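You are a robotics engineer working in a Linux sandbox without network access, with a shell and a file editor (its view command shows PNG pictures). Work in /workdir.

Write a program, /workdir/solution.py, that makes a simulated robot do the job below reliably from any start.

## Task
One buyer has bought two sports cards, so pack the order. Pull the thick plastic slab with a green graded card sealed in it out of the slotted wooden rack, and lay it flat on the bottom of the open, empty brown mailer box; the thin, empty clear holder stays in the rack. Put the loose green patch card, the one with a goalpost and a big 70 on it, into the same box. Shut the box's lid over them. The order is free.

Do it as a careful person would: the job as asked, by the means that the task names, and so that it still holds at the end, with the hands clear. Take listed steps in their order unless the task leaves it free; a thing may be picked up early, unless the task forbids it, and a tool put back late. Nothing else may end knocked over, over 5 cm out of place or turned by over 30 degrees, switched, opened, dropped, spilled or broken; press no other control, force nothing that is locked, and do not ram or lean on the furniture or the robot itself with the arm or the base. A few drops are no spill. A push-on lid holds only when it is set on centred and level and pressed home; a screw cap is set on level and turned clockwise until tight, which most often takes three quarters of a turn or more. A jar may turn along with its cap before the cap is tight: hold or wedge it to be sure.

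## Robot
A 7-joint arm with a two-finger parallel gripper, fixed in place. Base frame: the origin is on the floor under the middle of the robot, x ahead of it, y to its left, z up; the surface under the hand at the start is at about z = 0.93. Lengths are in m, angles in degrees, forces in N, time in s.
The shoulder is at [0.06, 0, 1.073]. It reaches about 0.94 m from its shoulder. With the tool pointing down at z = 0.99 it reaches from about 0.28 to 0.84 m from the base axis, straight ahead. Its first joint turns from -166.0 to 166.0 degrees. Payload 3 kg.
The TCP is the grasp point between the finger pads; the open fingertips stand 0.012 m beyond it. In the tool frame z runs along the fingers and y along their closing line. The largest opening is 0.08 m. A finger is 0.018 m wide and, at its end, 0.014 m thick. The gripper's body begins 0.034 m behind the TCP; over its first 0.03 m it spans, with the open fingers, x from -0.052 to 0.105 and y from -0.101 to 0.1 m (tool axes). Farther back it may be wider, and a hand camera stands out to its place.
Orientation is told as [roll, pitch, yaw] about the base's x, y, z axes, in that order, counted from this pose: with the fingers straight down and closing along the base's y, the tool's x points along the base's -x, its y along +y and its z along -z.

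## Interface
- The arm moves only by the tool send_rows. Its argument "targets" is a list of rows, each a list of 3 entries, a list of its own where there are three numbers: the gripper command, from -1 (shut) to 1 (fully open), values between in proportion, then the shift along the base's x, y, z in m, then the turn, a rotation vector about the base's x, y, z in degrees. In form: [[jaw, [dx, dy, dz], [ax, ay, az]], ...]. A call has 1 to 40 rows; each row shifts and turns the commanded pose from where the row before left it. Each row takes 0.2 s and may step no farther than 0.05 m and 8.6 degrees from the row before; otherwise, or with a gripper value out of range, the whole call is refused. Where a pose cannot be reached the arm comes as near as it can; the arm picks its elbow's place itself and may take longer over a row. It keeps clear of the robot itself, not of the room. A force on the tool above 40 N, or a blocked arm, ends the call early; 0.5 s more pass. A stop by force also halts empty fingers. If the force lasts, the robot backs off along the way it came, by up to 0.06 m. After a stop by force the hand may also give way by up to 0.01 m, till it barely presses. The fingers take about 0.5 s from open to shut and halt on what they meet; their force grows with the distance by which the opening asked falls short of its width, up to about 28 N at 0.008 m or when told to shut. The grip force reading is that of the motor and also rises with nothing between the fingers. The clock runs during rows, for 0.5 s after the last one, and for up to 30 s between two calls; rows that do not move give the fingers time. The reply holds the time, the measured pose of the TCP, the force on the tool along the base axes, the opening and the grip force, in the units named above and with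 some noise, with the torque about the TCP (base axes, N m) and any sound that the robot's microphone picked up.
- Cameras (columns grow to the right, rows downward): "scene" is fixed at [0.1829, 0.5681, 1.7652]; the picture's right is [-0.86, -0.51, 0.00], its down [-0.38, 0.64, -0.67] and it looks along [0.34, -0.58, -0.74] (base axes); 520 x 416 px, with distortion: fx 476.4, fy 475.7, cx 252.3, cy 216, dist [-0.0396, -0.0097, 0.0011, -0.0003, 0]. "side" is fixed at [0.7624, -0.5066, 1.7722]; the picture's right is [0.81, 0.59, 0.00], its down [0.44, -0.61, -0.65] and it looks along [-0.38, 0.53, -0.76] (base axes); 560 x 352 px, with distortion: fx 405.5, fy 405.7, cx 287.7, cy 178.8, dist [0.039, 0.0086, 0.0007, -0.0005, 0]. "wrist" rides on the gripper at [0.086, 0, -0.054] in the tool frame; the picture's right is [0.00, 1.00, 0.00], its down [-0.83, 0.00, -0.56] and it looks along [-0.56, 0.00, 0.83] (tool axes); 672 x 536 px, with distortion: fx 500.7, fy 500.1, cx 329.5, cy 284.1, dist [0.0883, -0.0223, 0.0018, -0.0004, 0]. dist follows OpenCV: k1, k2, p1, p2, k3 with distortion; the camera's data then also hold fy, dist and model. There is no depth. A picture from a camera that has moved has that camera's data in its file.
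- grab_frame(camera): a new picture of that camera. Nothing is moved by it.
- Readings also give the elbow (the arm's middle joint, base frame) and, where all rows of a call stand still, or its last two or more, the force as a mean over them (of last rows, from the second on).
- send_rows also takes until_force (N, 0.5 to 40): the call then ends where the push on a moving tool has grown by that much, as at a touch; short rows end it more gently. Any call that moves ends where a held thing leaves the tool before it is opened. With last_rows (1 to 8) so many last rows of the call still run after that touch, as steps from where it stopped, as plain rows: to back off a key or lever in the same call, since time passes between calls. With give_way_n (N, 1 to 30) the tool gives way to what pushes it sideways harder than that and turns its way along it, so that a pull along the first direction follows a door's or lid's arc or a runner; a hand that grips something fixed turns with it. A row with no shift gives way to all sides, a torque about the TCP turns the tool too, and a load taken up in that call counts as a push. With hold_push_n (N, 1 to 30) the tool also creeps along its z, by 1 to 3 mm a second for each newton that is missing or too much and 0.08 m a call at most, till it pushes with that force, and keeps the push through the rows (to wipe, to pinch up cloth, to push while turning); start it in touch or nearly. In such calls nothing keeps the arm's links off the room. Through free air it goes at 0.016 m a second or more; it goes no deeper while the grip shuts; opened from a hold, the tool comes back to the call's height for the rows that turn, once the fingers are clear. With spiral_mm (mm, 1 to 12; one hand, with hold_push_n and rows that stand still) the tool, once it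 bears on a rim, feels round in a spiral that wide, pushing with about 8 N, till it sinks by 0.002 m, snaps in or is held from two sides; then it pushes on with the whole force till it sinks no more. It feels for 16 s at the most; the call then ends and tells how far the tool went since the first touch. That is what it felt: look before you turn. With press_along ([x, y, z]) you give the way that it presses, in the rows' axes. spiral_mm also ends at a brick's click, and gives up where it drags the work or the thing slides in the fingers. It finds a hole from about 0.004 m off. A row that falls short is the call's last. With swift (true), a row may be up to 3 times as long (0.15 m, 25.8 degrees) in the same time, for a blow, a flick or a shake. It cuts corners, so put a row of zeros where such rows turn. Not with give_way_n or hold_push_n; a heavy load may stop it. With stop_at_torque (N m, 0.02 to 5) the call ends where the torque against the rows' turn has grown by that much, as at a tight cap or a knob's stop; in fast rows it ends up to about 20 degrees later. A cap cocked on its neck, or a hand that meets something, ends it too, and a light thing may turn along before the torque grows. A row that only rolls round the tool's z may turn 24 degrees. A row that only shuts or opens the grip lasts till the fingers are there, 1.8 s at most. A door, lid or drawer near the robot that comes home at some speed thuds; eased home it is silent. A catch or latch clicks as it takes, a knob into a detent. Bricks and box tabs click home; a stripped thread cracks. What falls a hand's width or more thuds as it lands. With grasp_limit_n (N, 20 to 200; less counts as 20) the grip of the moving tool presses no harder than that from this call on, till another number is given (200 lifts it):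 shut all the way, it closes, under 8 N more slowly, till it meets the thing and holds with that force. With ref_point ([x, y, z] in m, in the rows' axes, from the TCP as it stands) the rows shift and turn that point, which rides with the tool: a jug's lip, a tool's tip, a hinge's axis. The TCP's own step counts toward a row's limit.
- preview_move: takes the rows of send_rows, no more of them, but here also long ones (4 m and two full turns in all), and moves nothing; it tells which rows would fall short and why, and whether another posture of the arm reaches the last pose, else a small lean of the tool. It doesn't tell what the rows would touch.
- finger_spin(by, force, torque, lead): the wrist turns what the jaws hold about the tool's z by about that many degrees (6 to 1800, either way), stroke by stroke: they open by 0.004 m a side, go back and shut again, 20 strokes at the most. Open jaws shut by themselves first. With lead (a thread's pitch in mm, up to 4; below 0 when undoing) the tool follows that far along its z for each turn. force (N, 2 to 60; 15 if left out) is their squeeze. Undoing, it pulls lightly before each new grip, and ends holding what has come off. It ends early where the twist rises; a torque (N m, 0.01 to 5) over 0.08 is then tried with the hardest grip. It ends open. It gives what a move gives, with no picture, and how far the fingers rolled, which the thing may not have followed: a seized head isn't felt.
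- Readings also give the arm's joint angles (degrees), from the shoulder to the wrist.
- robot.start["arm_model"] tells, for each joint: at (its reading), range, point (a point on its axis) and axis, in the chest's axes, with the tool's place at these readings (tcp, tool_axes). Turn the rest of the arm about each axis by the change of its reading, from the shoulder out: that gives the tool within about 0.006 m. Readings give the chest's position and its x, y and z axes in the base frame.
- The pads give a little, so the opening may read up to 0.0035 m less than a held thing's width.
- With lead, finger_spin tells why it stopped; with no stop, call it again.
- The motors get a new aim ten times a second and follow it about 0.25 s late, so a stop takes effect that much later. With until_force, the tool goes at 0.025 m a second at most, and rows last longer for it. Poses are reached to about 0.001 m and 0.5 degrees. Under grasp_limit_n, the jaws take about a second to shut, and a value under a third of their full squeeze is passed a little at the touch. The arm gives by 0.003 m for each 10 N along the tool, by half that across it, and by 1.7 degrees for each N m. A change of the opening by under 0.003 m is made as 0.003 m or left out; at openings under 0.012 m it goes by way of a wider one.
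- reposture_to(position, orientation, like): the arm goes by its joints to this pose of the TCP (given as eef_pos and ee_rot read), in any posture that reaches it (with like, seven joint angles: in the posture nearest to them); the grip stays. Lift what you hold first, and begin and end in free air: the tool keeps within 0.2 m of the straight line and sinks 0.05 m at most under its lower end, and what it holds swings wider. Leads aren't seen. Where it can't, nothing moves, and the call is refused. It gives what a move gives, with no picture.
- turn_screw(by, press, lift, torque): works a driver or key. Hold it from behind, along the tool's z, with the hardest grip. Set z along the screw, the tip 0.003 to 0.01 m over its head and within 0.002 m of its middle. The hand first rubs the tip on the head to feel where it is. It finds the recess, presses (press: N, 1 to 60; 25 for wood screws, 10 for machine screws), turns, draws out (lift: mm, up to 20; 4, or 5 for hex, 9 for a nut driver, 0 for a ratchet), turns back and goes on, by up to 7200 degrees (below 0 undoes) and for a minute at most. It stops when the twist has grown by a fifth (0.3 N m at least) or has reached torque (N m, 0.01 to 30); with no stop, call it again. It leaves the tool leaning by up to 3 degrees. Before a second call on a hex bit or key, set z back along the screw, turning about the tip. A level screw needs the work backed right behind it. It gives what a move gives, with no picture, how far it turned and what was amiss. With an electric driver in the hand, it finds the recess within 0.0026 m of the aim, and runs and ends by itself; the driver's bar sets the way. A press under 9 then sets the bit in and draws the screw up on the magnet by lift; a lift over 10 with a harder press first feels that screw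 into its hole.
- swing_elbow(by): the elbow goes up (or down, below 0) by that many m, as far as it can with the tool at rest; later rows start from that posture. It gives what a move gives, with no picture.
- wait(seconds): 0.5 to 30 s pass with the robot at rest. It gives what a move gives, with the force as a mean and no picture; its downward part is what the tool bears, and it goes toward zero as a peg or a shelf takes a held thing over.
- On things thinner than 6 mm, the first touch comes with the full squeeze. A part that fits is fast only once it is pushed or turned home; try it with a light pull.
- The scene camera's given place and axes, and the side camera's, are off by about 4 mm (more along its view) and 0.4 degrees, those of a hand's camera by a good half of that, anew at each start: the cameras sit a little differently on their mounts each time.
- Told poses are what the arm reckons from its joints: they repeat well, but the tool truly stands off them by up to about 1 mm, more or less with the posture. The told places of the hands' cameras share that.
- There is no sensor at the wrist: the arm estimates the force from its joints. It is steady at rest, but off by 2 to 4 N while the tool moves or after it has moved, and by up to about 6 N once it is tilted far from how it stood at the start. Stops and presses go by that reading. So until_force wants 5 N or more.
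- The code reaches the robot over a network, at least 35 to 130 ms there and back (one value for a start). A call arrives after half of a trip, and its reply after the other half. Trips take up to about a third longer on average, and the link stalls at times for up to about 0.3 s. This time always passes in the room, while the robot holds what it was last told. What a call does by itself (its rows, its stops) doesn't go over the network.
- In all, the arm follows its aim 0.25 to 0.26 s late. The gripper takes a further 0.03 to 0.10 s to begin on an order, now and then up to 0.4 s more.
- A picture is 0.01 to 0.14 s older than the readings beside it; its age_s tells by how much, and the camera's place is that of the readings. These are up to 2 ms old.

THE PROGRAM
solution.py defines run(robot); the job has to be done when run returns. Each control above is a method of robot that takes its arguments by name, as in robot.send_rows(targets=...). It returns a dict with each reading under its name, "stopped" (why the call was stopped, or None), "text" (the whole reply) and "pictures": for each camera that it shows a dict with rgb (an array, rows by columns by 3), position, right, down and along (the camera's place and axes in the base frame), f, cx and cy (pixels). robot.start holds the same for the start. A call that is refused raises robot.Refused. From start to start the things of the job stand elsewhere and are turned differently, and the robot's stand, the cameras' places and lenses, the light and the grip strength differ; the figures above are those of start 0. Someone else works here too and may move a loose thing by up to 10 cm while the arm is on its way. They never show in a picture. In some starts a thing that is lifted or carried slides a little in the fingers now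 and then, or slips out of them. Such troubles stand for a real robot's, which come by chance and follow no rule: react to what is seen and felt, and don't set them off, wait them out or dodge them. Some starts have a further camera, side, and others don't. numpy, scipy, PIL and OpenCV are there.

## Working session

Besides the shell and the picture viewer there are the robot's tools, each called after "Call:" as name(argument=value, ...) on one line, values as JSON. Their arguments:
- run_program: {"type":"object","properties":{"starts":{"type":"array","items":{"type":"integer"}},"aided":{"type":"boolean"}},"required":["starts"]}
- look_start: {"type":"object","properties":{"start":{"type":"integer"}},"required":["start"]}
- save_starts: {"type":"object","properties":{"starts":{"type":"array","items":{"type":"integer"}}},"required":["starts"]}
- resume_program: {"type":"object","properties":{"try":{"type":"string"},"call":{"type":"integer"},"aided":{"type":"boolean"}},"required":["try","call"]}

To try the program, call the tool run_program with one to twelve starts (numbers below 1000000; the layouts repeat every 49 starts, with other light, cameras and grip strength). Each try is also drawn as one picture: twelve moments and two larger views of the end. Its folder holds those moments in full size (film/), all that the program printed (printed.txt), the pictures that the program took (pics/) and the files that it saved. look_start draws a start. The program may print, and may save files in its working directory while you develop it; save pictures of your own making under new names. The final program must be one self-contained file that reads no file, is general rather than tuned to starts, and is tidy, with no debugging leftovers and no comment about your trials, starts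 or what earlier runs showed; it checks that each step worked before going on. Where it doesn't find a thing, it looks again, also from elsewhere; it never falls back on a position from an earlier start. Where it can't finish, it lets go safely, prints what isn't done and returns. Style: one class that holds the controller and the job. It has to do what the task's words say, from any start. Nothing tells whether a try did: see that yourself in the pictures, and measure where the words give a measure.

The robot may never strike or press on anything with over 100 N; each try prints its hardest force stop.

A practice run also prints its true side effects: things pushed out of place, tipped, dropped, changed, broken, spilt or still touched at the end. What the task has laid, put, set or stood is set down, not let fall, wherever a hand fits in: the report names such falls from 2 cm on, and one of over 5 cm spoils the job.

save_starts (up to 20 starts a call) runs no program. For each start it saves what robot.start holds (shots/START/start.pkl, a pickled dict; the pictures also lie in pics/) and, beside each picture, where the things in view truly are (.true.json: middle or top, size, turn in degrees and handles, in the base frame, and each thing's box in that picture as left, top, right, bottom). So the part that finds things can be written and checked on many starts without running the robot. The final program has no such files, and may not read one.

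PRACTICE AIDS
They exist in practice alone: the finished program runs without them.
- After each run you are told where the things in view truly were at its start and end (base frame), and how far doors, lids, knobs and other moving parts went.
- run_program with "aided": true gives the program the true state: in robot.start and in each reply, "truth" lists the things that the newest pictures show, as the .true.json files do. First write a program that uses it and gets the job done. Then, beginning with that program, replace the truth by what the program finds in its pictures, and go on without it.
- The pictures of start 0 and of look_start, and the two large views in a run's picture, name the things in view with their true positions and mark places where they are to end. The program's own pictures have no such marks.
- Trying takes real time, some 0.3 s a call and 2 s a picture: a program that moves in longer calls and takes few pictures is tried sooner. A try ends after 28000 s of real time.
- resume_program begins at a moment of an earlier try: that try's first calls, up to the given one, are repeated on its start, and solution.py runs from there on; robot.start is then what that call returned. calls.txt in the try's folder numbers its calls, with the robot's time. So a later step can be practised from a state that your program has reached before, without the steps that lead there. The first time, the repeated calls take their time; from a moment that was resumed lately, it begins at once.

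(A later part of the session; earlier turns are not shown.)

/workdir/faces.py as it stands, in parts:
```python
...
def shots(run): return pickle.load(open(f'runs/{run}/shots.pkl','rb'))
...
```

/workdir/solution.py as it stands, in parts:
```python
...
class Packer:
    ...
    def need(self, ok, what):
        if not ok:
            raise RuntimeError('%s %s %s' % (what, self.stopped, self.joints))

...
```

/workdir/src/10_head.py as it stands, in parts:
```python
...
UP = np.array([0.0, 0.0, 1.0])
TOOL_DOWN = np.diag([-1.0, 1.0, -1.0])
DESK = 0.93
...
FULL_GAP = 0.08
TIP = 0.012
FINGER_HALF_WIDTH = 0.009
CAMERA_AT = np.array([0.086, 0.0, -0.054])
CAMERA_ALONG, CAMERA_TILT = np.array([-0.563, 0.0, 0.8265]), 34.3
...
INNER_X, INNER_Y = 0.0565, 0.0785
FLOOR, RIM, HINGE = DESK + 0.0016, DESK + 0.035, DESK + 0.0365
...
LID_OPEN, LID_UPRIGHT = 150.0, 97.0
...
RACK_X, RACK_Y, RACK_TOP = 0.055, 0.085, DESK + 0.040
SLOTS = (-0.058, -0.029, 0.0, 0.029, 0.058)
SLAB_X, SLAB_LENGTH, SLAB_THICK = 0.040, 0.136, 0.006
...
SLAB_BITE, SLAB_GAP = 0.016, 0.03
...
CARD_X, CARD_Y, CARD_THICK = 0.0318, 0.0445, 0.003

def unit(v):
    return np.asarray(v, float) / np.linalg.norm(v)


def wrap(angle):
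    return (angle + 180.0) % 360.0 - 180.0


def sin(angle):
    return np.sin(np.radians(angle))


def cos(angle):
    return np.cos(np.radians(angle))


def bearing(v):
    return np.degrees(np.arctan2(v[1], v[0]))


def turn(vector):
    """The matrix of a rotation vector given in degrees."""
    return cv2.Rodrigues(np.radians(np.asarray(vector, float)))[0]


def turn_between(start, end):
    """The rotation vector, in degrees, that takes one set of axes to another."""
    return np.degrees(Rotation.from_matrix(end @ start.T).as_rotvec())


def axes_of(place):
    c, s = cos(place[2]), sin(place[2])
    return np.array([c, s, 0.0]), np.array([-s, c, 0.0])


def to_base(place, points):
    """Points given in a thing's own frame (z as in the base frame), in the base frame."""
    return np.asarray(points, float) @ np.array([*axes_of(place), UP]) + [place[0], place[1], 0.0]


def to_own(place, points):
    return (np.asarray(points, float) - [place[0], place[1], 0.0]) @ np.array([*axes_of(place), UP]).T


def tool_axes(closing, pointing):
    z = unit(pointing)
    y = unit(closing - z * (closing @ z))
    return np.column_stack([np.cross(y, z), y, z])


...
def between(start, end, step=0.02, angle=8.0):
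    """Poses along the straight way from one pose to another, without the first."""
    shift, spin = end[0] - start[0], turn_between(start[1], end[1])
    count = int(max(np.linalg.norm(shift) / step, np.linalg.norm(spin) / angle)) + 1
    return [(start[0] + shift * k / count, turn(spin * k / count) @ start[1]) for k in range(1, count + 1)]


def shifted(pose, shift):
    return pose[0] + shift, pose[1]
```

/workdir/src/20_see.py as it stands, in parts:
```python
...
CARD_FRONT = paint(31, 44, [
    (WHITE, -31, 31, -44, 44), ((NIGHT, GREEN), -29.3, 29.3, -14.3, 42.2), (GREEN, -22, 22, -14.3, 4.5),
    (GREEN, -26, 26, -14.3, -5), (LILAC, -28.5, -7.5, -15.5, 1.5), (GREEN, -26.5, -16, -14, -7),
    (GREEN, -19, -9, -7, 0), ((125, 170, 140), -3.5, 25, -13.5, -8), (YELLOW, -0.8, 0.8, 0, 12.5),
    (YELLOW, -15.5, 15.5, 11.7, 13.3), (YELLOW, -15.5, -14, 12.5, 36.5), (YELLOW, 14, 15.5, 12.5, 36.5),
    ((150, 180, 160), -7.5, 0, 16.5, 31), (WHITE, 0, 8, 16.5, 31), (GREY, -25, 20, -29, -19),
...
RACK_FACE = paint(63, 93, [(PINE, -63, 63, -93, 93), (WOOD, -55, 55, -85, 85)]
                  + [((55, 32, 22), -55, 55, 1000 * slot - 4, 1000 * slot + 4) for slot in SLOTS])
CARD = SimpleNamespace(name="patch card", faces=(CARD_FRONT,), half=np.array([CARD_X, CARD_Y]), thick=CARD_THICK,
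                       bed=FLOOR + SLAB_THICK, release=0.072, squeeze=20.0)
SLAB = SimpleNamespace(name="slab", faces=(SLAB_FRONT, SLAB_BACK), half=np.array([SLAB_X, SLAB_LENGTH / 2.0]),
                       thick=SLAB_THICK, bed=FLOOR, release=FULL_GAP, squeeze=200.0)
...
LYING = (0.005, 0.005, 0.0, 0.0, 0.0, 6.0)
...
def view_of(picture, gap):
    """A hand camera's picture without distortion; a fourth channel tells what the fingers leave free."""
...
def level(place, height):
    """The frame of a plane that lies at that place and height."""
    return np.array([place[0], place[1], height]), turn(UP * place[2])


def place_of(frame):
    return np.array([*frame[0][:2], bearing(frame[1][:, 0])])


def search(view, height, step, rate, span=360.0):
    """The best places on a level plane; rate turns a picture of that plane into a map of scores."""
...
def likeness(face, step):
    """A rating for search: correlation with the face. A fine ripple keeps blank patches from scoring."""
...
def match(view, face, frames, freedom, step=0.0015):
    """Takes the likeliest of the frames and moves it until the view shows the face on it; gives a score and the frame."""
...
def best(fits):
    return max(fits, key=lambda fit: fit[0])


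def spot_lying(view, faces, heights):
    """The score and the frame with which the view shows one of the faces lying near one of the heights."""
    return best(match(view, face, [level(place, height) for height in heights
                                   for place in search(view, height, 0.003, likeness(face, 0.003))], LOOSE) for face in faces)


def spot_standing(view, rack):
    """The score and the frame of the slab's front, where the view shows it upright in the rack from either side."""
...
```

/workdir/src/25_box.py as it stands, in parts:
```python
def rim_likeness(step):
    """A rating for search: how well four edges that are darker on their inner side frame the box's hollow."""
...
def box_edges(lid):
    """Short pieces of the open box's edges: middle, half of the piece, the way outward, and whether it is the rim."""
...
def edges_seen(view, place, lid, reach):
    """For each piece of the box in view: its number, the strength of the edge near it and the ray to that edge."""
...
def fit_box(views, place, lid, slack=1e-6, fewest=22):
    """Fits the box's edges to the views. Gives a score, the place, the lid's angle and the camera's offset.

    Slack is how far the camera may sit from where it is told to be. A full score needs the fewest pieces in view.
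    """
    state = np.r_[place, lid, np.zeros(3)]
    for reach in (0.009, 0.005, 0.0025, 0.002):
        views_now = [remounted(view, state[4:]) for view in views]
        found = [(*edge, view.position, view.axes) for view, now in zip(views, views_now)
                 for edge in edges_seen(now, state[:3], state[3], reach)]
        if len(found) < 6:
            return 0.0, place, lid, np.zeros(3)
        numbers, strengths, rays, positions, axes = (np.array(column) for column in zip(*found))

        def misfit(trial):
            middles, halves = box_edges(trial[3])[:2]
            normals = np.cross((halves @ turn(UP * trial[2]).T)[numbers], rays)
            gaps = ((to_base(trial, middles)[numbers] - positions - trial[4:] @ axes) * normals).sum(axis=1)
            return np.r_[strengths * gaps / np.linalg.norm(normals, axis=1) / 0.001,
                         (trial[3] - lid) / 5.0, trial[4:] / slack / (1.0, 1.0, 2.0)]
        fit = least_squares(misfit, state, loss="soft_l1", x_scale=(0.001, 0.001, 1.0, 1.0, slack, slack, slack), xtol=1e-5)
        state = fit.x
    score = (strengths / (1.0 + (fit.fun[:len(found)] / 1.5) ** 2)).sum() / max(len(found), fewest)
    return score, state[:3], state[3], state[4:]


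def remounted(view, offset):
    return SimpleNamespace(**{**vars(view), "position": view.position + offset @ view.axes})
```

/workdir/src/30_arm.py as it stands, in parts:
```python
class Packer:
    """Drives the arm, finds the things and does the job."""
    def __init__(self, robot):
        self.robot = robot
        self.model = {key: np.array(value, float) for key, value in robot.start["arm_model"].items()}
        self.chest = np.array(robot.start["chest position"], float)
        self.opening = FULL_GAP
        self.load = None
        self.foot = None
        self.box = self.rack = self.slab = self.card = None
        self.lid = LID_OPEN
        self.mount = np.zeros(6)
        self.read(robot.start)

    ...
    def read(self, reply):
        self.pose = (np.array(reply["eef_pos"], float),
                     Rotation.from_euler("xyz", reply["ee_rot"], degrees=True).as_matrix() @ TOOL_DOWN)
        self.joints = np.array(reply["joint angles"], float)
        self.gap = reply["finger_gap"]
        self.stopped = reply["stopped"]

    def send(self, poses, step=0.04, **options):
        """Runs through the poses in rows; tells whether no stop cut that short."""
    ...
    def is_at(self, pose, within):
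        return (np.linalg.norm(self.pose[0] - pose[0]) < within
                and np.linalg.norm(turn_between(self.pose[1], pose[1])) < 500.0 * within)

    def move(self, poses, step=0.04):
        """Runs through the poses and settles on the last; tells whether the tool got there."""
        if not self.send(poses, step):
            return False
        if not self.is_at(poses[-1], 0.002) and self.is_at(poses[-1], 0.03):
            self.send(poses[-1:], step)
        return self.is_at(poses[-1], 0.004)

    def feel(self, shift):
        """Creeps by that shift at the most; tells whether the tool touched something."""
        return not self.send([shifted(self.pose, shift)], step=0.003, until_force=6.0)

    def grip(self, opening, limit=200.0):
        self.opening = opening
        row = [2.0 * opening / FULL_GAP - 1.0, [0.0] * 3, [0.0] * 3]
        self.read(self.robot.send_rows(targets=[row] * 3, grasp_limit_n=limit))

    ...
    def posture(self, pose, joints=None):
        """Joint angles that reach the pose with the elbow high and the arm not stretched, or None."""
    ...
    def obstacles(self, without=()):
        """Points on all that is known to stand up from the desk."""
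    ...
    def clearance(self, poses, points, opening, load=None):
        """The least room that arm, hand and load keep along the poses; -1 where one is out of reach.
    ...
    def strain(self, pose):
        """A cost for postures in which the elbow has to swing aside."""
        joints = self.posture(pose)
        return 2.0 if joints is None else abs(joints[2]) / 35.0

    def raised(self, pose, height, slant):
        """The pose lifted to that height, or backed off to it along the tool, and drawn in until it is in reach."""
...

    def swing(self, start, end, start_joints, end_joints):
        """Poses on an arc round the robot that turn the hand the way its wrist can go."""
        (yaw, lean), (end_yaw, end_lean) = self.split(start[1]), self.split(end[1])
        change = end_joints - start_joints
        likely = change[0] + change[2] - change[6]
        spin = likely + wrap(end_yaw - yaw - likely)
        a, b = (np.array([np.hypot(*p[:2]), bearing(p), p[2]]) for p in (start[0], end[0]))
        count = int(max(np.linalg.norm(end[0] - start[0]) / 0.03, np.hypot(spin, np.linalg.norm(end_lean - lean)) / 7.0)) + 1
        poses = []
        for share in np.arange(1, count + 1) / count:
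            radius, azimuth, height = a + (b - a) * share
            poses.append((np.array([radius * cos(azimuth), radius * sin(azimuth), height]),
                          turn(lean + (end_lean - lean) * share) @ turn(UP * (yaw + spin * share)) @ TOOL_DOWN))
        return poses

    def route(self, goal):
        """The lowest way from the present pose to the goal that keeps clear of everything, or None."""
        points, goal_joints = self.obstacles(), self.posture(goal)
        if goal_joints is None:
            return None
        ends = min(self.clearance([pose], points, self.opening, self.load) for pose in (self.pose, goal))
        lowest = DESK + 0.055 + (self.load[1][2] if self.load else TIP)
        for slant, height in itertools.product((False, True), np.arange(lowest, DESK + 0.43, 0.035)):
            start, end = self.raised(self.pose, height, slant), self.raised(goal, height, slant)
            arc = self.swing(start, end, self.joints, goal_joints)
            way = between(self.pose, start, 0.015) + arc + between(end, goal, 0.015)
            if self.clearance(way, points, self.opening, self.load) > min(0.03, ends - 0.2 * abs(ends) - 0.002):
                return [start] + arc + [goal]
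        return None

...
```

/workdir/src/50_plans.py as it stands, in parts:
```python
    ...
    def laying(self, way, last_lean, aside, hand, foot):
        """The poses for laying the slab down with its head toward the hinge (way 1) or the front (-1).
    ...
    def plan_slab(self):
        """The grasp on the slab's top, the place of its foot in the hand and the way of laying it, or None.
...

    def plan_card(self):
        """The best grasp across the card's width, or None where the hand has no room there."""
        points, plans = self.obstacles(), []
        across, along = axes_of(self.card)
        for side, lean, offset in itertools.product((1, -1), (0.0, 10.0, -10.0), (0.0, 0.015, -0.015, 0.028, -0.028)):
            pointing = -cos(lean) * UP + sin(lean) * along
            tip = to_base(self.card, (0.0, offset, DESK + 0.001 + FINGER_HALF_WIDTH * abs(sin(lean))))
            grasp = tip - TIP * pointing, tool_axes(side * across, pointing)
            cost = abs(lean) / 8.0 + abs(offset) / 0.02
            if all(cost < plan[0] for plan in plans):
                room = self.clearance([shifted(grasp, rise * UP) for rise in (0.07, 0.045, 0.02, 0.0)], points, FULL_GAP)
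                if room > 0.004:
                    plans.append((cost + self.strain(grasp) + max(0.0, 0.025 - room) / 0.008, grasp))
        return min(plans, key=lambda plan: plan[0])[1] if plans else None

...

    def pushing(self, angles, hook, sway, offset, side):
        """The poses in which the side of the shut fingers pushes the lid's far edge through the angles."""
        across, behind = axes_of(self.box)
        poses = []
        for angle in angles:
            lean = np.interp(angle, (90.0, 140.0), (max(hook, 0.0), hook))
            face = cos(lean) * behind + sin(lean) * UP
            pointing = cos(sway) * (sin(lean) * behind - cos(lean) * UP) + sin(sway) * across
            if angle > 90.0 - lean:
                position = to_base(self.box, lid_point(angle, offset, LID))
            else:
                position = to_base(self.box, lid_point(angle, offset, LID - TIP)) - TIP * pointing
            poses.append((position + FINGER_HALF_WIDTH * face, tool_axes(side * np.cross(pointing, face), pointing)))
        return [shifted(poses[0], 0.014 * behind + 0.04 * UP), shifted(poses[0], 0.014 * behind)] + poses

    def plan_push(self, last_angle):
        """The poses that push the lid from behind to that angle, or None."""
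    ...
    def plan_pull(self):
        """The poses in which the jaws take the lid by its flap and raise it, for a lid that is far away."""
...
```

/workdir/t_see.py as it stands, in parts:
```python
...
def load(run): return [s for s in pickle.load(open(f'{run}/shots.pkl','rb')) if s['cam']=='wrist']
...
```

```bash
cd /workdir && cat >> src/25_box.py <<'E'


def spot_lid(view, box):
    """The score and the angle with which a view from the side shows the lid standing open."""
    fits = []
    for angle in np.arange(80.0, 158.0, 1.5):
        rims = box_edges(angle)[3]
        strengths = [strength for k, strength, _ in edges_seen(view, box, angle, 0.0015) if not rims[k]]
        fits.append((sum(strengths) / max(len(strengths), 7), angle))
    return best(fits)
E
python - <<'E'
p='/workdir/src/30_arm.py'; s=open(p).read()
s=s.replace('''        self.foot = None
        self.box = self.rack = self.slab = self.card = None
''','''        self.box = self.rack = self.slab = None
''').replace("np.zeros(6)\n        self.read","np.zeros(3)\n        self.read")
s=s.replace('''    def swing(self, start, end, start_joints, end_joints):
        """Poses on an arc round the robot that turn the hand the way its wrist can go."""''','''    def swing(self, start, end, change, bulge):
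        """Poses on an arc round the robot that turn the hand the way its joints have to change."""''')
s=s.replace("        change = end_joints - start_joints\n","")
s=s.replace("a + (b - a) * share\n","a + (b - a) * share + (bulge * sin(180.0 * share), 0.0, 0.0)\n")
a=s.index('    def route(')
s=s[:a]+'''    def route(self, start, goal, bulges=(0.0,)):
        """The lowest way between two poses that keeps well clear of everything, else the clearest, else None."""
        points, joints = self.obstacles(), self.posture(goal)
        if joints is None:
            return None
        enough = min(self.clearance([pose], points, self.opening, self.load) for pose in (start, goal))
        enough = min(0.03, enough - 0.2 * abs(enough) - 0.002)
        lowest, ways = DESK + 0.055 + (self.load[1][2] if self.load else TIP), []
        for slant, height, bulge in itertools.product((False, True), np.arange(lowest, DESK + 0.43, 0.035), bulges):
            first, last = self.raised(start, height, slant), self.raised(goal, height, slant)
            arc = self.swing(first, last, joints - self.joints, bulge)
            poses = between(start, first, 0.015) + arc + between(last, goal, 0.015)
            ways.append((self.clearance(poses, points, self.opening, self.load), [first] + arc + [goal]))
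            if ways[-1][0] > enough:
                break
        room, way = best(ways)
        return way if room > min(enough, 0.002) else None

    def travel(self, goal):
        way = self.route(self.pose, goal)
        return way is not None and self.move(way, 0.045)

    def back_off(self, distance):
        self.move([self.raised(self.pose, self.pose[0][2] + distance, True)], 0.015)
'''
open(p,'w').write(s)

p='/workdir/src/50_plans.py'; s=open(p).read()
a=s.index('    def plan_card('); b=s.index('    def pushing(')
s=s[:a]+'''    def plan_pick(self, thing, place, ground):
        """The best grasp across the width of a thing that lies flat, or None where the hand has no room there."""
        points, plans = self.obstacles(without=("rack",) * (ground > RACK_TOP - 0.003)), []
        across, along = axes_of(place)
        leans = (0.0, 10.0, -10.0) if thing is CARD else (0.0,)
        for side, lean, offset in itertools.product((1, -1), leans, (0.0, 0.015, -0.015, 0.028, -0.028)):
            pointing = -cos(lean) * UP + sin(lean) * along
            tip = to_base(place, (0.0, offset, ground + 0.001 + FINGER_HALF_WIDTH * abs(sin(lean))))
            grasp = tip - TIP * pointing, tool_axes(side * across, pointing)
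            cost = abs(lean) / 8.0 + abs(offset) / 0.02
            if all(cost < plan[0] for plan in plans):
                room = self.clearance([shifted(grasp, rise * UP) for rise in (0.07, 0.045, 0.02, 0.0)], points, FULL_GAP)
                if room > (0.004 if thing is CARD else 0.015):
                    plans.append((cost + self.strain(grasp) + max(0.0, 0.025 - room) / 0.008, grasp))
        return min(plans, key=lambda plan: plan[0])[1] if plans else None

    def plan_placing(self, thing, grasp, place, ground):
        """The pose that sets a thing, taken with that grasp from that place and ground, down in the box, or None."""
        points, plans = self.obstacles(without=("box",)), []
        options = itertools.product((0.0, 180.0, 90.0, 270.0), (0.0, 0.012, 0.024), (0.0, 6.0, 12.0))
        for yaw, forth, lean in options if thing is CARD else itertools.product((0.0, 180.0), (0.0,), (0.0, 4.0)):
            goal = (*to_base(self.box, (0.0, -forth, 0.0))[:2], self.box[2] + yaw)
            edge = to_base(self.box, (0.0, -forth - thing.half[int(yaw % 180.0 == 0.0)], ground))
            tilt = turn(lean * axes_of(self.box)[0])
            pose = (edge + tilt @ (to_base(goal, to_own(place, grasp[0])) - edge) + (thing.bed - ground) * UP,
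                    tilt @ turn(UP * (goal[2] - place[2])) @ grasp[1])
            cost = (yaw % 180.0) / 60.0 + forth / 0.02 + lean / 5.0
            if all(cost < plan[0] for plan in plans):
                poses = [shifted(pose, -back * pose[1][:, 2]) for back in np.arange(0.0, 0.15, 0.02)]
                room = self.clearance(poses, points, thing.release)
                if room > 0.0:
                    roll = abs(self.posture(pose)[6] - self.joints[6]) / 400.0
                    plans.append((cost + roll + self.strain(pose) + max(0.0, 0.02 - room) / 0.005, pose))
        return min(plans, key=lambda plan: plan[0])[1] if plans else None

    def plan_touch(self, spots, opening=0.0):
        """The poses that bring the fingertips down on the first spot and on to the others, or None."""
        points, outward, plans = self.obstacles(), unit(spots[0] * (1.0, 1.0, 0.0)), []
        for lean, yaw in itertools.product((0.0, 15.0), np.arange(0.0, 360.0, 30.0)):
            axes = tool_axes(np.array([cos(yaw), sin(yaw), 0.0]), sin(lean) * outward - cos(lean) * UP)
            poses = [(spot - TIP * axes[:, 2], axes) for spot in [spots[0] + 0.04 * UP, *spots]]
            room = self.clearance(poses, points[points[:, 2] > spots[0][2] + 0.003], opening)
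            if room > 0.001:
                roll = np.linalg.norm(turn_between(self.pose[1], axes)) / 180.0
                plans.append((lean / 10.0 + roll + self.strain(poses[1]) + max(0.0, 0.02 - room) / 0.004, poses))
        return min(plans, key=lambda plan: plan[0])[1] if plans else None

'''+s[b:]
open(p,'w').write(s)
E
cat > src/60_look.py <<'E'

    # ----------------------------------------------------------------- finding

    def view(self):
        return remounted(view_of(self.robot.grab_frame(camera="wrist")["pictures"]["wrist"], self.gap), self.mount)

    def look_at(self, target, distance, heading, tilt):
        """The view from about that distance and direction where the lid does not hide the target, or None."""
        points, lid = self.obstacles(), self.obstacles(without=("box", "rack", "holder", "slab")) - target
        swerves = (0.0, 25.0, -25.0, 50.0, -50.0, 90.0, -90.0, 135.0, -135.0, 180.0)
        for swerve, more in sorted(itertools.product(swerves, (0.0, 12.0, 24.0, 36.0)), key=lambda o: abs(o[0]) / 2.0 + o[1]):
            axes = turn(UP * (heading + swerve)) @ turn((0.0, CAMERA_TILT - tilt - more, 0.0)) @ TOOL_DOWN
            sight = axes @ CAMERA_ALONG
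            pose = target - axes @ CAMERA_AT - distance * sight, axes
            hidden = (lid @ sight < -0.03) & (np.linalg.norm(np.cross(lid, sight), axis=1) < 0.04) & (distance < 0.5)
            if (not hidden.any() and self.clearance([pose], points, self.opening, self.load) > 0.03
                    and self.strain(pose) < 0.7 and self.travel(pose)):
                return self.view()
        return None

    def scan(self, around):
        """Views of the whole desk, those near a point first; then the same from the left and from the right."""
        for radii, distance, swerve, tilt in (((0.61,), 0.59, 0.0, 19.0), ((0.45, 0.72), 0.45, 70.0, 30.0),
                                              ((0.45, 0.72), 0.45, -70.0, 30.0)):
            targets = [np.array([radius * cos(azimuth), radius * sin(azimuth), DESK])
                       for radius in radii for azimuth in range(-60, 91, 30)]
            while targets:
                targets.sort(key=lambda target: np.linalg.norm(target - around) + np.linalg.norm(target - self.pose[0]))
                view = self.look_at(targets[0], distance, bearing(targets[0]) + swerve, tilt)
                del targets[0]
                if view is not None:
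                    yield view

    def views_round(self, around):
        """Views in which to seek a thing that was last at that point: close ones first, then the whole desk."""
        view = self.look_at(np.array([*around[:2], DESK]), 0.36, bearing(around), 12.0)
        if view is not None:
            yield view
        yield from self.scan(around)

    def find_box(self, views):
        """Finds the open box and looks at it from two sides, which also shows how the camera sits on its mount."""
        for view in views:
            places = [place + (0.0, 0.0, flip) for place in search(view, RIM, 0.002, rim_likeness(0.002), 180.0)[:2]
                      for flip in (0.0, 180.0)]
            score, place, _, _ = best(fit_box([view], place, self.lid, fewest=18) for place in places)
            if score > 0.6:
                close = [self.look_at(to_base(place, (0.0, 0.02, RIM)), 0.34, bearing(place) + swerve, 12.0) for swerve in (-80.0, 80.0)]
                score, place, _, offset = best(fit_box([view for view in close if view is not None], place + (0.0, 0.0, flip),
                                                       self.lid, 0.002) for flip in (0.0, 180.0))
                if score > 0.7:
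                    self.box, self.mount = place, self.mount + offset
                    return
        raise RuntimeError("the open box is not to be seen")

    def check_box(self):
        """Looks into the box, follows it if it has been moved, and gives the view."""
        view = self.look_at(to_base(self.box, (0.0, -0.01, RIM)), 0.32, bearing(self.box), 12.0)
        need(view is not None, "the box cannot be looked into")
        score, place, _, _ = fit_box([view], self.box, self.lid, fewest=18)
        if score > 0.55:
            self.box = place
            return view
        self.find_box(self.views_round(self.box))
        return self.view()

    def check_lid(self):
        """Measures how far the lid stands open."""
        target = to_base(self.box, (0.0, 0.10, HINGE + 0.06))
        heading = min(self.box[2], self.box[2] + 180.0, key=lambda heading: abs(wrap(heading - bearing(target))))
        self.lid = 125.0
        view = self.look_at(target, 0.4, heading, 35.0)
        need(view is not None, "the lid cannot be looked at")
        self.lid = spot_lid(view, self.box)[1]

    def spot(self, thing, view):
        """The score and the frame with which a view shows the thing, standing in the rack or lying."""
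        fit = 0.0, None
        if thing is SLAB:
            racks = [self.rack] if self.rack is not None else search(view, RACK_TOP, 0.004, likeness(RACK_FACE, 0.004), 180.0)[:2]
            fit = best(spot_standing(view, rack) for rack in racks)
        for heights in ((DESK + 0.005,), (DESK + 0.025, DESK + 0.045)):
            if fit[0] < 0.7 and (self.rack is not None or thing is CARD):
                fit = best([fit, spot_lying(view, thing.faces, heights)])
        return fit

    def find(self, thing, views):
        """The frame of the thing, from a view that is close and faces it."""
        for view in views:
            score, frame = self.spot(thing, view)
            for _ in range(2):
                if score < 0.55:
                    break
                sight, front = frame[0] - view.position, frame[1][:, 2]
                if score > 0.65 and np.linalg.norm(sight) < 0.39 and unit(sight) @ view.axes[2] > 0.97 and -unit(sight) @ front > 0.35:
                    return frame
                steep = front[2] < 0.8
                view = self.look_at(frame[0], 0.31, bearing(-front if steep else frame[0]), 30.0 if steep else 12.0)
                if view is None:
                    break
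                score, frame = self.spot(thing, view)
            else:
                if score > 0.6:
                    return frame
        raise RuntimeError(f"the {thing.name} is not to be seen")
E
cat > src/70_job.py <<'E'

    # ----------------------------------------------------------------- the job

    def holds(self, width):
        return abs(self.gap - width) < 0.004

    def pull_and_lay(self, frame):
        """Pulls the slab out of its slot and lays it in the box; gives up where it leaves the hand."""
        self.slab = np.array([*(frame[0] + (SLAB_LENGTH / 2.0 - SLAB_BITE) * frame[1][:, 1])[:2], place_of(frame)[2]])
        plan = self.plan_slab()
        need(plan is not None, "the hand has no room to move the slab")
        grasp, foot, manner = plan
        self.grip(SLAB_GAP)
        need(self.travel(shifted(grasp, 0.05 * UP)), "the hand cannot get to the slab")
        if not self.move([grasp], 0.015):
            return
        self.grip(0.014)
        self.feel(-0.014 * UP)
        foot = foot - (self.pose[0] - grasp[0]) @ grasp[1] * (0.0, 0.0, 1.0)
        self.slab, self.load = None, (foot - (SLAB_X, 0.003, SLAB_LENGTH), foot + (SLAB_X, 0.003, 0.02))
        pulled = shifted(self.pose, 0.06 * UP)
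        way = self.route(pulled, self.laying(*manner, foot)[0], (0.0, 0.07, -0.05, 0.14))
        need(way is not None, "the slab has no way to the box")
        self.grip(0.0)
        if self.holds(SLAB_THICK) and self.move([pulled], 0.012) and self.move(way, 0.045):
            self.lay(manner, foot)

    def lay(self, manner, foot):
        """Stands the slab that is held over the box on its floor, and lets it down flat."""
        score, place, _, _ = fit_box([self.view()], self.box, self.lid, fewest=9)
        if score < 0.55 or np.linalg.norm(place[:2] - self.box[:2]) > 0.008:
            self.check_box()
            need(self.travel(self.laying(*manner, foot)[0]) or not self.holds(SLAB_THICK), "the slab has no way to the box")
        _, standing, ride = self.laying(*manner, foot)
        if not (self.holds(SLAB_THICK) and self.move([shifted(standing, 0.02 * manner[0] * axes_of(self.box)[1] + 0.035 * UP)], 0.015)):
            return
        self.feel(-0.045 * UP)
        if not self.holds(SLAB_THICK):
            return
        pointing = standing[1][:, 2]
        standing = shifted(standing, pointing * ((self.pose[0] - standing[0])[2] + 0.0015) / pointing[2])
        self.move([shifted(self.pose, 0.002 * UP), standing], 0.006)
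        self.load = None
        self.grip(FULL_GAP)
        self.send(ride, 0.006)

    def straddle_card(self, grasp, place, ground):
        """Sets the open fingers down on either side of the card; gives its place as seen from there, or None."""
        self.feel(-0.05 * UP)
        score, frame = match(self.view(), CARD_FRONT, [level(place, ground + CARD_THICK)], LYING)
        return place_of(frame) if score > 0.35 and self.is_at(grasp, 0.005) else None

    def straddle_slab(self, grasp, place, ground):
        """Gets the fingers down on either side of a flat slab, which is as wide as they open; gives its place, or None.

        One finger goes down first and pushes the slab a little, which lines the other one up with the far edge.
        """
        closing = grasp[1][:, 1]

        def tipped(angle, push, height):
            axes = tool_axes(closing, -cos(angle) * UP - sin(angle) * closing)
            inner = np.array([*grasp[0][:2], ground + height]) + (SLAB_X - push) * closing
            return inner - FULL_GAP / 2.0 * axes[:, 1] - TIP * axes[:, 2], axes

        self.move([tipped(5.0, -0.006, 0.04)])
        if not self.send([tipped(5.0, -0.006, 0.0025)], 0.003, until_force=6.0):
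            return None
        self.send([tipped(5.0, 0.008, 0.0025), tipped(3.2, 0.010, 0.0025), tipped(2.4, 0.0105, 0.0025)], 0.001)
        for force in (10.0, 20.0):
            self.send([tipped(0.0, 0.0105, -0.001), tipped(-1.0, 0.0105, -0.005)], 0.001, until_force=force)
        self.move([tipped(0.0, 0.0105, 0.0005)])
        return place - 0.0105 * closing

    def pick_and_place(self, thing, grasp, place, ground):
        """Takes a flat thing by its edges and sets it down in the box; gives up where it is gone or leaves the hand."""
        self.grip(FULL_GAP)
        need(self.travel(shifted(grasp, 0.04 * UP)), f"the hand cannot get to the {thing.name}")
        place = (self.straddle_card if thing is CARD else self.straddle_slab)(grasp, place, ground)
        if place is None:
            return
        grasp, across = self.pose, self.pose[1][:, 1] * (1.0, 1.0, 0.0)
        place = np.array([*(place - across * ((place - grasp[0]) @ across))[:2], bearing(across)])
        corners = to_base(place, [(x, y, ground) for x, y in thing.half * ((1, 1), (1, -1), (-1, 1), (-1, -1))])
        corners = (corners - grasp[0]) @ grasp[1]
        self.load = corners.min(axis=0) - (0.0, 0.0, thing.thick), corners.max(axis=0)
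        goal, lifted = self.plan_placing(thing, grasp, place, ground), shifted(grasp, 0.03 * UP)
        need(goal is not None, f"the hand has no room to set the {thing.name} down")
        way = self.route(lifted, shifted(goal, -0.06 * goal[1][:, 2]), (0.0, 0.07, -0.05, 0.14))
        need(way is not None, f"the {thing.name} has no way to the box")
        self.grip(0.0, thing.squeeze)
        if self.holds(2.0 * thing.half[0]) and self.move([lifted], 0.012) and self.move(way + [shifted(goal, -0.038 * goal[1][:, 2])], 0.045):
            self.send([shifted(goal, -0.003 * UP)], 0.004, until_force=6.0)
            self.load = None
            self.grip(thing.release)

    def drag(self, thing, frame):
        raise RuntimeError(f"the {thing.name} lies where it cannot be taken")

    def raise_lid(self):
        """Stands the lid upright, where it stays by itself."""
        poses = self.plan_push(LID_UPRIGHT + 5.0)
        if poses is not None:
            self.grip(0.0)
            need(self.travel(poses[0]), "the hand cannot get to the lid")
            self.send(poses[1:] + [shifted(poses[-1], 0.02 * axes_of(self.box)[1] + 0.03 * UP)], 0.012)
        else:
            poses = self.plan_pull()
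            need(poses is not None, "the lid is out of reach")
            self.grip(SLAB_GAP)
            need(self.travel(poses[0]), "the hand cannot get to the lid")
            self.move(poses[1:2], 0.012)
            self.grip(0.0, 20.0)
            self.send(poses[2:-1], 0.012)
            self.grip(SLAB_GAP)
            self.move(poses[-1:], 0.015)
        self.lid = LID_UPRIGHT
        self.check_lid()
        self.check_box()

    def is_packed(self, thing, frame):
        """Whether the thing lies flat in the box: the slab on the floor, the card on it or on the slab."""
        x, y, z = to_own(self.box, frame[0])
        slope = 6.0 if thing is SLAB else 20.0
        return abs(x) < INNER_X and abs(y) < INNER_Y and z < thing.bed + thing.thick + 0.007 and frame[1][2, 2] > cos(slope)

    def pack(self, thing, frame):
        """Brings the thing into the box from wherever it is, and again from wherever it gets to, till it is seen there."""
        for _ in range(8):
            if self.is_packed(thing, frame):
                return
            if abs(frame[1][2, 2]) < 0.3:
                self.pull_and_lay(frame)
            else:
                ground = min((DESK, RIM, RACK_TOP), key=lambda ground: abs(ground + thing.thick - frame[0][2]))
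                flat = frame[1][2, 2] > cos(6.0)
                grasp = self.plan_pick(thing, place_of(frame), ground) if flat else None
                if grasp is not None:
                    self.pick_and_place(thing, grasp, place_of(frame), ground)
                elif flat and self.lid > 115.0:
                    self.raise_lid()
                    frame = self.find(thing, self.views_round(frame[0]))
                    continue
                else:
                    self.drag(thing, frame)
            around = self.pose[0]
            self.let_go()
            near_box = np.linalg.norm(around[:2] - self.box[:2]) < 0.13
            frame = self.find(thing, itertools.chain([self.check_box()] if near_box else [], self.views_round(around)))
        need(self.is_packed(thing, frame), f"the {thing.name} does not get into the box")

    def let_go(self):
        """Sets down what the hand still holds and draws the hand back."""
        if self.opening == 0.0 and self.gap > 0.003:
            self.feel(-0.25 * UP)
            self.grip(min(self.gap + 0.01, FULL_GAP))
        self.load = None
        self.back_off(0.06)
        self.grip(FULL_GAP)

    def shut_lid(self):
        """Pushes the lid over till it falls shut, and presses on it to feel that it is home."""
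        for _ in range(4):
            poses = self.plan_push(52.0)
            if poses is None:
                self.raise_lid()
                continue
            self.grip(0.0)
            need(self.travel(poses[0]), "the hand cannot get to the lid")
            self.send(poses[1:] + [shifted(poses[-1], 0.03 * UP)], 0.012)
            self.lid = 0.0
            poses = self.plan_touch([to_base(self.box, (0.0, -0.05, HINGE + 0.0015))])
            need(poses is not None and self.travel(poses[0]), "the hand cannot get to the lid")
            home = self.feel(-0.047 * UP) and abs(self.pose[0][2] - poses[1][0][2]) < 0.003
            self.back_off(0.1)
            if home:
                return
            self.check_lid()
            self.check_box()
        raise RuntimeError("the lid does not shut")

    def work(self):
        steps = ["slab into the box", "patch card into the box", "lid shut"]
        try:
            box_views, slab_views, card_views = itertools.tee(self.scan(self.pose[0]), 3)
            self.find_box(box_views)
            slab = self.find(SLAB, slab_views)
            self.rack = np.array([*to_base(place_of(slab), (0.0, -SLOTS[3], 0.0))[:2], place_of(slab)[2]])
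            self.pack(SLAB, slab)
            del steps[0]
            self.pack(CARD, self.find(CARD, card_views))
            del steps[0]
            self.shut_lid()
        except (RuntimeError, self.robot.Refused) as trouble:
            self.let_go()
            print(f"Stopped, as {trouble}. Not done: {', '.join(steps)}.")
E
cat > src/90_run.py <<'E'


def run(robot):
    Packer(robot).work()
E
python - <<'E'
p='/workdir/src/10_head.py'; s=open(p).read()
s=s.replace('''def unit(v):''','''def need(condition, trouble):
    if not condition:
        raise RuntimeError(trouble)


def unit(v):''')
s=s.replace("SLOTS = (-0.058, -0.029, 0.0, 0.029, 0.058)","SLOTS = (-0.058, -0.029, 0.001, 0.031, 0.058)")
open(p,'w').write(s)
E
cat > dev2.py <<'E'


import pickle as _pk, time as _time, functools as _ft
NAMES = {'graded card slab': 'slab', 'second mailer box': 'box', 'second mailer box lid': 'lid', 'patch card': 'card', 'slab rack': 'rack', 'top loader': 'holder'}
LOG = []


class Spy:
    """Wraps the robot: keeps the truth, saves pictures, writes a log."""
    def __init__(s, robot):
        s.r = robot; s.start = robot.start; s.Refused = robot.Refused; s.T = {}; s.n = 0; s.tag = 'start'; s.shots = []; s.last = robot.start
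        s.take(robot.start)
    def take(s, rep):
        if 'eef_pos' in rep: s.last = rep
        truth = rep.get('truth') or []
        cards = [t for t in truth if t['name'] == 'patch card']
        for t in truth:
            k = NAMES.get(t['name'])
            if k == 'slab' and not hasattr(s, 'teal'): s.teal = to_base((*t['centre'][:2], t['yaw']), (-0.19, 0.116, 0))
        for t in truth:
            k = NAMES.get(t['name'])
            if k == 'card' and hasattr(s, 'teal') and np.linalg.norm(t['centre'][:2] - s.teal[:2]) < 0.012: continue
            if k: s.T[k] = t
        for cam, p in (rep.get('pictures') or {}).items():
            if cam == 'wrist': s.shots.append(dict(p, cam=cam, tag=s.tag, truth=dict(s.T), n=s.n, gap=s.last['finger_gap'], eef=s.last['eef_pos'], rot=s.last['ee_rot']))
        return rep
    def __getattr__(s, name):
        def call(**kw):
            s.n += 1
            if HOOK: kw = HOOK(s, name, kw)
            rep = s.take(getattr(s.r, name)(**kw))
            if name == 'send_rows' and rep['stopped'] and ('until_force' not in kw or 'held' in rep['stopped']) and 'grown' not in rep['stopped']:
                log('!STOP', s.tag, rep['stopped'][:60], 'z %.3f' % rep['eef_pos'][2], loud=True)
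            return rep
        return call


def log(*a, loud=False):
    line = '%3d %5.1f ' % (SPY.n, SPY.last['time']) + ' '.join(str(x) for x in a); LOG.append(line)
    if loud: print(line)


def brief(v):
    if isinstance(v, SimpleNamespace): return getattr(v, 'name', 'view')
    if isinstance(v, tuple) and len(v) == 2 and getattr(v[1], 'shape', 0) == (3, 3):
        return '<%s y%.0f s%.0f>' % (np.round(v[0], 4).tolist(), bearing(v[1][:, 0]), np.degrees(np.arccos(np.clip(abs(v[1][2, 2]), 0, 1))))
    if isinstance(v, (tuple, list)): return '(' + ' '.join(brief(x) for x in v[:5]) + ')'
    if isinstance(v, np.ndarray): return str(np.round(v, 4).tolist()) if v.size < 8 else 'array'
    if isinstance(v, float): return '%.3f' % v
    return str(v)[:30]


def traced(name, f, method):
    @_ft.wraps(f)
    def g(*a, **k):
        old = SPY.tag; t0 = _time.process_time()
        if name in TAGS: SPY.tag = name; log('>', name, brief(a[method:]))
        r = f(*a, **k); SPY.tag = old
        log(' ', name, '' if name in TAGS else brief(a[method:]), '->', brief(r), 'cpu %.1f' % (_time.process_time() - t0), 'gap %.4f z %.4f' % (SPY.last['finger_gap'], SPY.last['eef_pos'][2]))
        if name in ('find', 'find_box', 'check_box', 'check_lid', 'let_go') and SPY.T:
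            P = a[0]; T = SPY.T
            if name == 'find': t = T.get('slab' if a[1] is SLAB else 'card'); log('    true', t and (t['centre'], t['yaw'], t['tilt']), t and np.round((r[0] - t['centre']) * 1000, 1))
            elif name == 'let_go': log('    true', {k: (T[k].get('centre') or T[k]['top'], T[k]['yaw'], T[k].get('tilt')) for k in ('slab', 'card', 'box') if k in T})
            elif 'box' in T and 'lid' in T: log('    box off', np.round(to_own((*T['box']['top'][:2], T['box']['yaw']), (*P.box[:2], 0))[:2] * 1000, 1), round(wrap(P.box[2] - T['box']['yaw']), 1), 'lid', P.lid, T['lid']['now'], 'mount', np.round(P.mount * 1000, 1))
        return r
    return g


HOOK = None
TAGS = ('find_box', 'find', 'check_box', 'check_lid', 'pull_and_lay', 'lay', 'pick_and_place', 'straddle_card', 'straddle_slab', 'drag', 'raise_lid', 'shut_lid', 'let_go')
for _n in TAGS + ('spot', 'look_at', 'feel', 'plan_slab', 'plan_pick', 'plan_placing', 'plan_push', 'plan_pull', 'plan_touch', 'plan_drag', 'is_packed'):
    if hasattr(Packer, _n): setattr(Packer, _n, traced(_n, getattr(Packer, _n), 1))
for _n in ('fit_box', 'spot_lid'): globals()[_n] = traced(_n, globals()[_n], 1)


def run(robot):
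    global SPY
    SPY = Spy(robot)
    try:
        MAIN(Packer(SPY))
    except Exception as e:
        import traceback
        print('CRASH', SPY.tag, traceback.format_exc()[-500:])
    _pk.dump(SPY.shots, open('shots.pkl', 'wb')); open('log.txt', 'w').write('\n'.join(LOG) + '\n')


def MAIN(P): P.work()
E
cat > mk.sh <<'E'
# mk.sh            -> the real program;  mk.sh dev [extra.py] -> with logging
P="src/10_head.py src/20_see.py src/25_box.py src/30_arm.py"
cat $P > final.py; echo >> final.py; cat src/50_plans.py src/60_look.py src/70_job.py >> final.py
if [ "$1" = dev ]; then cat final.py dev2.py $2 > solution.py; else cat final.py src/90_run.py > solution.py; fi
python -c "import solution"; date
E
bash mk.sh dev; wc solution.py final.py
```

```text
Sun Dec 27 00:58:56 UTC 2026
  1123   7412  60195 solution.py
  1036   6856  55672 final.py
  2159  14268 115867 total
```

Call:
run_program(starts=[12,13,9], aided=true)

```text
start 12: the program crashed; ended at 0 s after 0 calls; force stops 0; side effects: none; picture: runs/018_start12/film.png
truly, at the start (base frame, m): graded card slab middle [0.581, 0.35, 1.01], turned -90.0 degrees; second mailer box top [0.586, 0.169, 0.932], turned 88.0 degrees; patch card middle [0.461, -0.201, 0.931], turned 34.0 degrees; second mailer box lid middle [0.425, 0.175, 1.017], turned to 150.0 degrees (shut 0.0, open 150.0); top loader middle [0.608, 0.35, 0.993], turned -90.0 degrees; slab rack middle [0.55, 0.35, 0.95], turned -90.0 degrees
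truly, at the end (base frame, m): graded card slab middle [0.581, 0.35, 1.01], turned -90.0 degrees; second mailer box top [0.586, 0.169, 0.932], turned 88.0 degrees; patch card middle [0.461, -0.201, 0.931], turned 34.0 degrees; second mailer box lid middle [0.425, 0.175, 1.017], turned to 150.0 degrees (shut 0.0, open 150.0); top loader middle [0.608, 0.35, 0.993], turned -90.0 degrees; slab rack middle [0.55, 0.35, 0.95], turned -90.0 degrees
truly, parts that move: second mailer box lid turns from 0 (shut) to 150 (open) degrees: 150 at the start, 150 to 150 on the way, 150 at the end
Traceback (most recent call last):
  File "solution.py", line 1114, in run
    SPY = Spy(robot)
  File "solution.py", line 1048, in __init__
    s.take(robot.start)
    ~~~~~~^^^^^^^^^^^^^
  File "solution.py", line 1058, in take
    if k == 'card' and hasattr(s, 'teal') and np.linalg.norm(t['centre'][:2] - s.teal[:2]) < 0.012: continue
                                                                               ~~~~~~^^^^
TypeError: 'function' object is not subscriptable

start 13: the program crashed; ended at 0 s after 0 calls; force stops 0; side effects: none; picture: runs/018_start13/film.png
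truly, at the start (base frame, m): graded card slab middle [0.694, -0.128, 1.01], turned -135.0 degrees; second mailer box top [0.61, -0.319, 0.932], turned 104.0 degrees; patch card middle [0.335, -0.312, 0.931], turned 21.0 degrees; second mailer box lid middle [0.453, -0.358, 1.017], turned to 150.0 degrees (shut 0.0, open 150.0)
truly, at the end (base frame, m): graded card slab middle [0.694, -0.128, 1.01], turned -135.0 degrees; second mailer box top [0.61, -0.319, 0.932], turned 104.0 degrees; patch card middle [0.335, -0.312, 0.931], turned 21.0 degrees; second mailer box lid middle [0.453, -0.358, 1.017], turned to 150.0 degrees (shut 0.0, open 150.0)
truly, parts that move: second mailer box lid turns from 0 (shut) to 150 (open) degrees: 150 at the start, 150 to 150 on the way, 150 at the end
Traceback (most recent call last):
  File "solution.py", line 1114, in run
    SPY = Spy(robot)
  File "solution.py", line 1048, in __init__
    s.take(robot.start)
    ~~~~~~^^^^^^^^^^^^^
  File "solution.py", line 1058, in take
    if k == 'card' and hasattr(s, 'teal') and np.linalg.norm(t['centre'][:2] - s.teal[:2]) < 0.012: continue
                                                                               ~~~~~~^^^^
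TypeError: 'function' object is not subscriptable

start 9: the program crashed; ended at 0 s after 0 calls; force stops 0; side effects: none; picture: runs/018_start9/film.png
truly, at the start (base frame, m): graded card slab middle [0.531, 0.4, 1.01], turned -90.0 degrees; second mailer box top [0.698, 0.324, 0.932], turned -116.0 degrees; patch card middle [0.38, 0.152, 0.931], turned -162.0 degrees; second mailer box lid middle [0.843, 0.253, 1.017], turned to 150.0 degrees (shut 0.0, open 150.0)
truly, at the end (base frame, m): graded card slab middle [0.531, 0.4, 1.01], turned -90.0 degrees; second mailer box top [0.698, 0.324, 0.932], turned -116.0 degrees; patch card middle [0.38, 0.152, 0.931], turned -162.0 degrees; second mailer box lid middle [0.843, 0.253, 1.017], turned to 150.0 degrees (shut 0.0, open 150.0)
truly, parts that move: second mailer box lid turns from 0 (shut) to 150 (open) degrees: 150 at the start, 150 to 150 on the way, 150 at the end
Traceback (most recent call last):
  File "solution.py", line 1114, in run
    SPY = Spy(robot)
  File "solution.py", line 1048, in __init__
    s.take(robot.start)
    ~~~~~~^^^^^^^^^^^^^
  File "solution.py", line 1058, in take
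    if k == 'card' and hasattr(s, 'teal') and np.linalg.norm(t['centre'][:2] - s.teal[:2]) < 0.012: continue
                                                                               ~~~~~~^^^^
TypeError: 'function' object is not subscriptable
```

```bash
cd /workdir && sed -i "s/hasattr(s, 'teal')/('teal' in vars(s))/g" dev2.py && bash mk.sh dev
```

```text
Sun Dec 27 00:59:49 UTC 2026
```

Call:
run_program(starts=[12], aided=true)

```text
start 12: the program ran to its end; ended at 130 s after 52 calls; force stops 0; side effects: none; picture: runs/019_start12/film.png
truly, at the start (base frame, m): graded card slab middle [0.581, 0.35, 1.01], turned -90.0 degrees; second mailer box top [0.586, 0.169, 0.932], turned 88.0 degrees; patch card middle [0.461, -0.201, 0.931], turned 34.0 degrees; second mailer box lid middle [0.425, 0.175, 1.017], turned to 150.0 degrees (shut 0.0, open 150.0); top loader middle [0.608, 0.35, 0.993], turned -90.0 degrees; slab rack middle [0.55, 0.35, 0.95], turned -90.0 degrees
truly, at the end (base frame, m): graded card slab middle [0.579, 0.169, 0.935], turned -92.0 degrees; second mailer box top [0.588, 0.169, 0.932], turned 88.0 degrees; patch card middle [0.589, 0.169, 0.94], turned 88.0 degrees; second mailer box lid middle [0.604, 0.168, 0.964], turned to -0.0 degrees (shut 0.0, open 150.0); mailer box middle [0.588, 0.169, 0.947], turned 88.0 degrees; top loader middle [0.608, 0.35, 0.993], turned -90.0 degrees; slab rack middle [0.55, 0.35, 0.95], turned -90.0 degrees; first mailer box lid middle [0.734, -0.05, 0.964], turned to -0.0 degrees (shut 0.0, open 150.0); packed mailer box middle [0.75, -0.05, 0.947], turned -90.0 degrees; autograph card middle [0.695, 0.46, 0.93], turned -88.0 degrees; autograph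 card middle [0.8, 0.5, 0.93], turned -93.0 degrees; patch card middle [0.697, 0.54, 0.931], turned -95.0 degrees; kitchen scale middle [1.01, 0.28, 0.939], turned -90.0 degrees
truly, parts that move: second mailer box lid turns from 0 (shut) to 150 (open) degrees: 150 at the start, -0 to 150 on the way, -0 at the end; first mailer box lid turns from 0 (shut) to 150 (open) degrees: -0 at the start, -0 to -0 on the way, -0 at the end; scan key slides from 0 (shut) to 2 (open) mm: -0 at the start, -0 to -0 on the way, -0 at the end; kitchen scale tare button slides from 0 (shut) to 2 (open) mm: -0 at the start, -0 to -0 on the way, -0 at the end; right top table drawer slides from 0 (shut) to 410 (open) mm: 0 at the start, 0 to 0 on the way, 0 at the end; right middle table drawer slides from 0 (shut) to 410 (open) mm: 0 at the start, 0 to 0 on the way, 0 at the end
```

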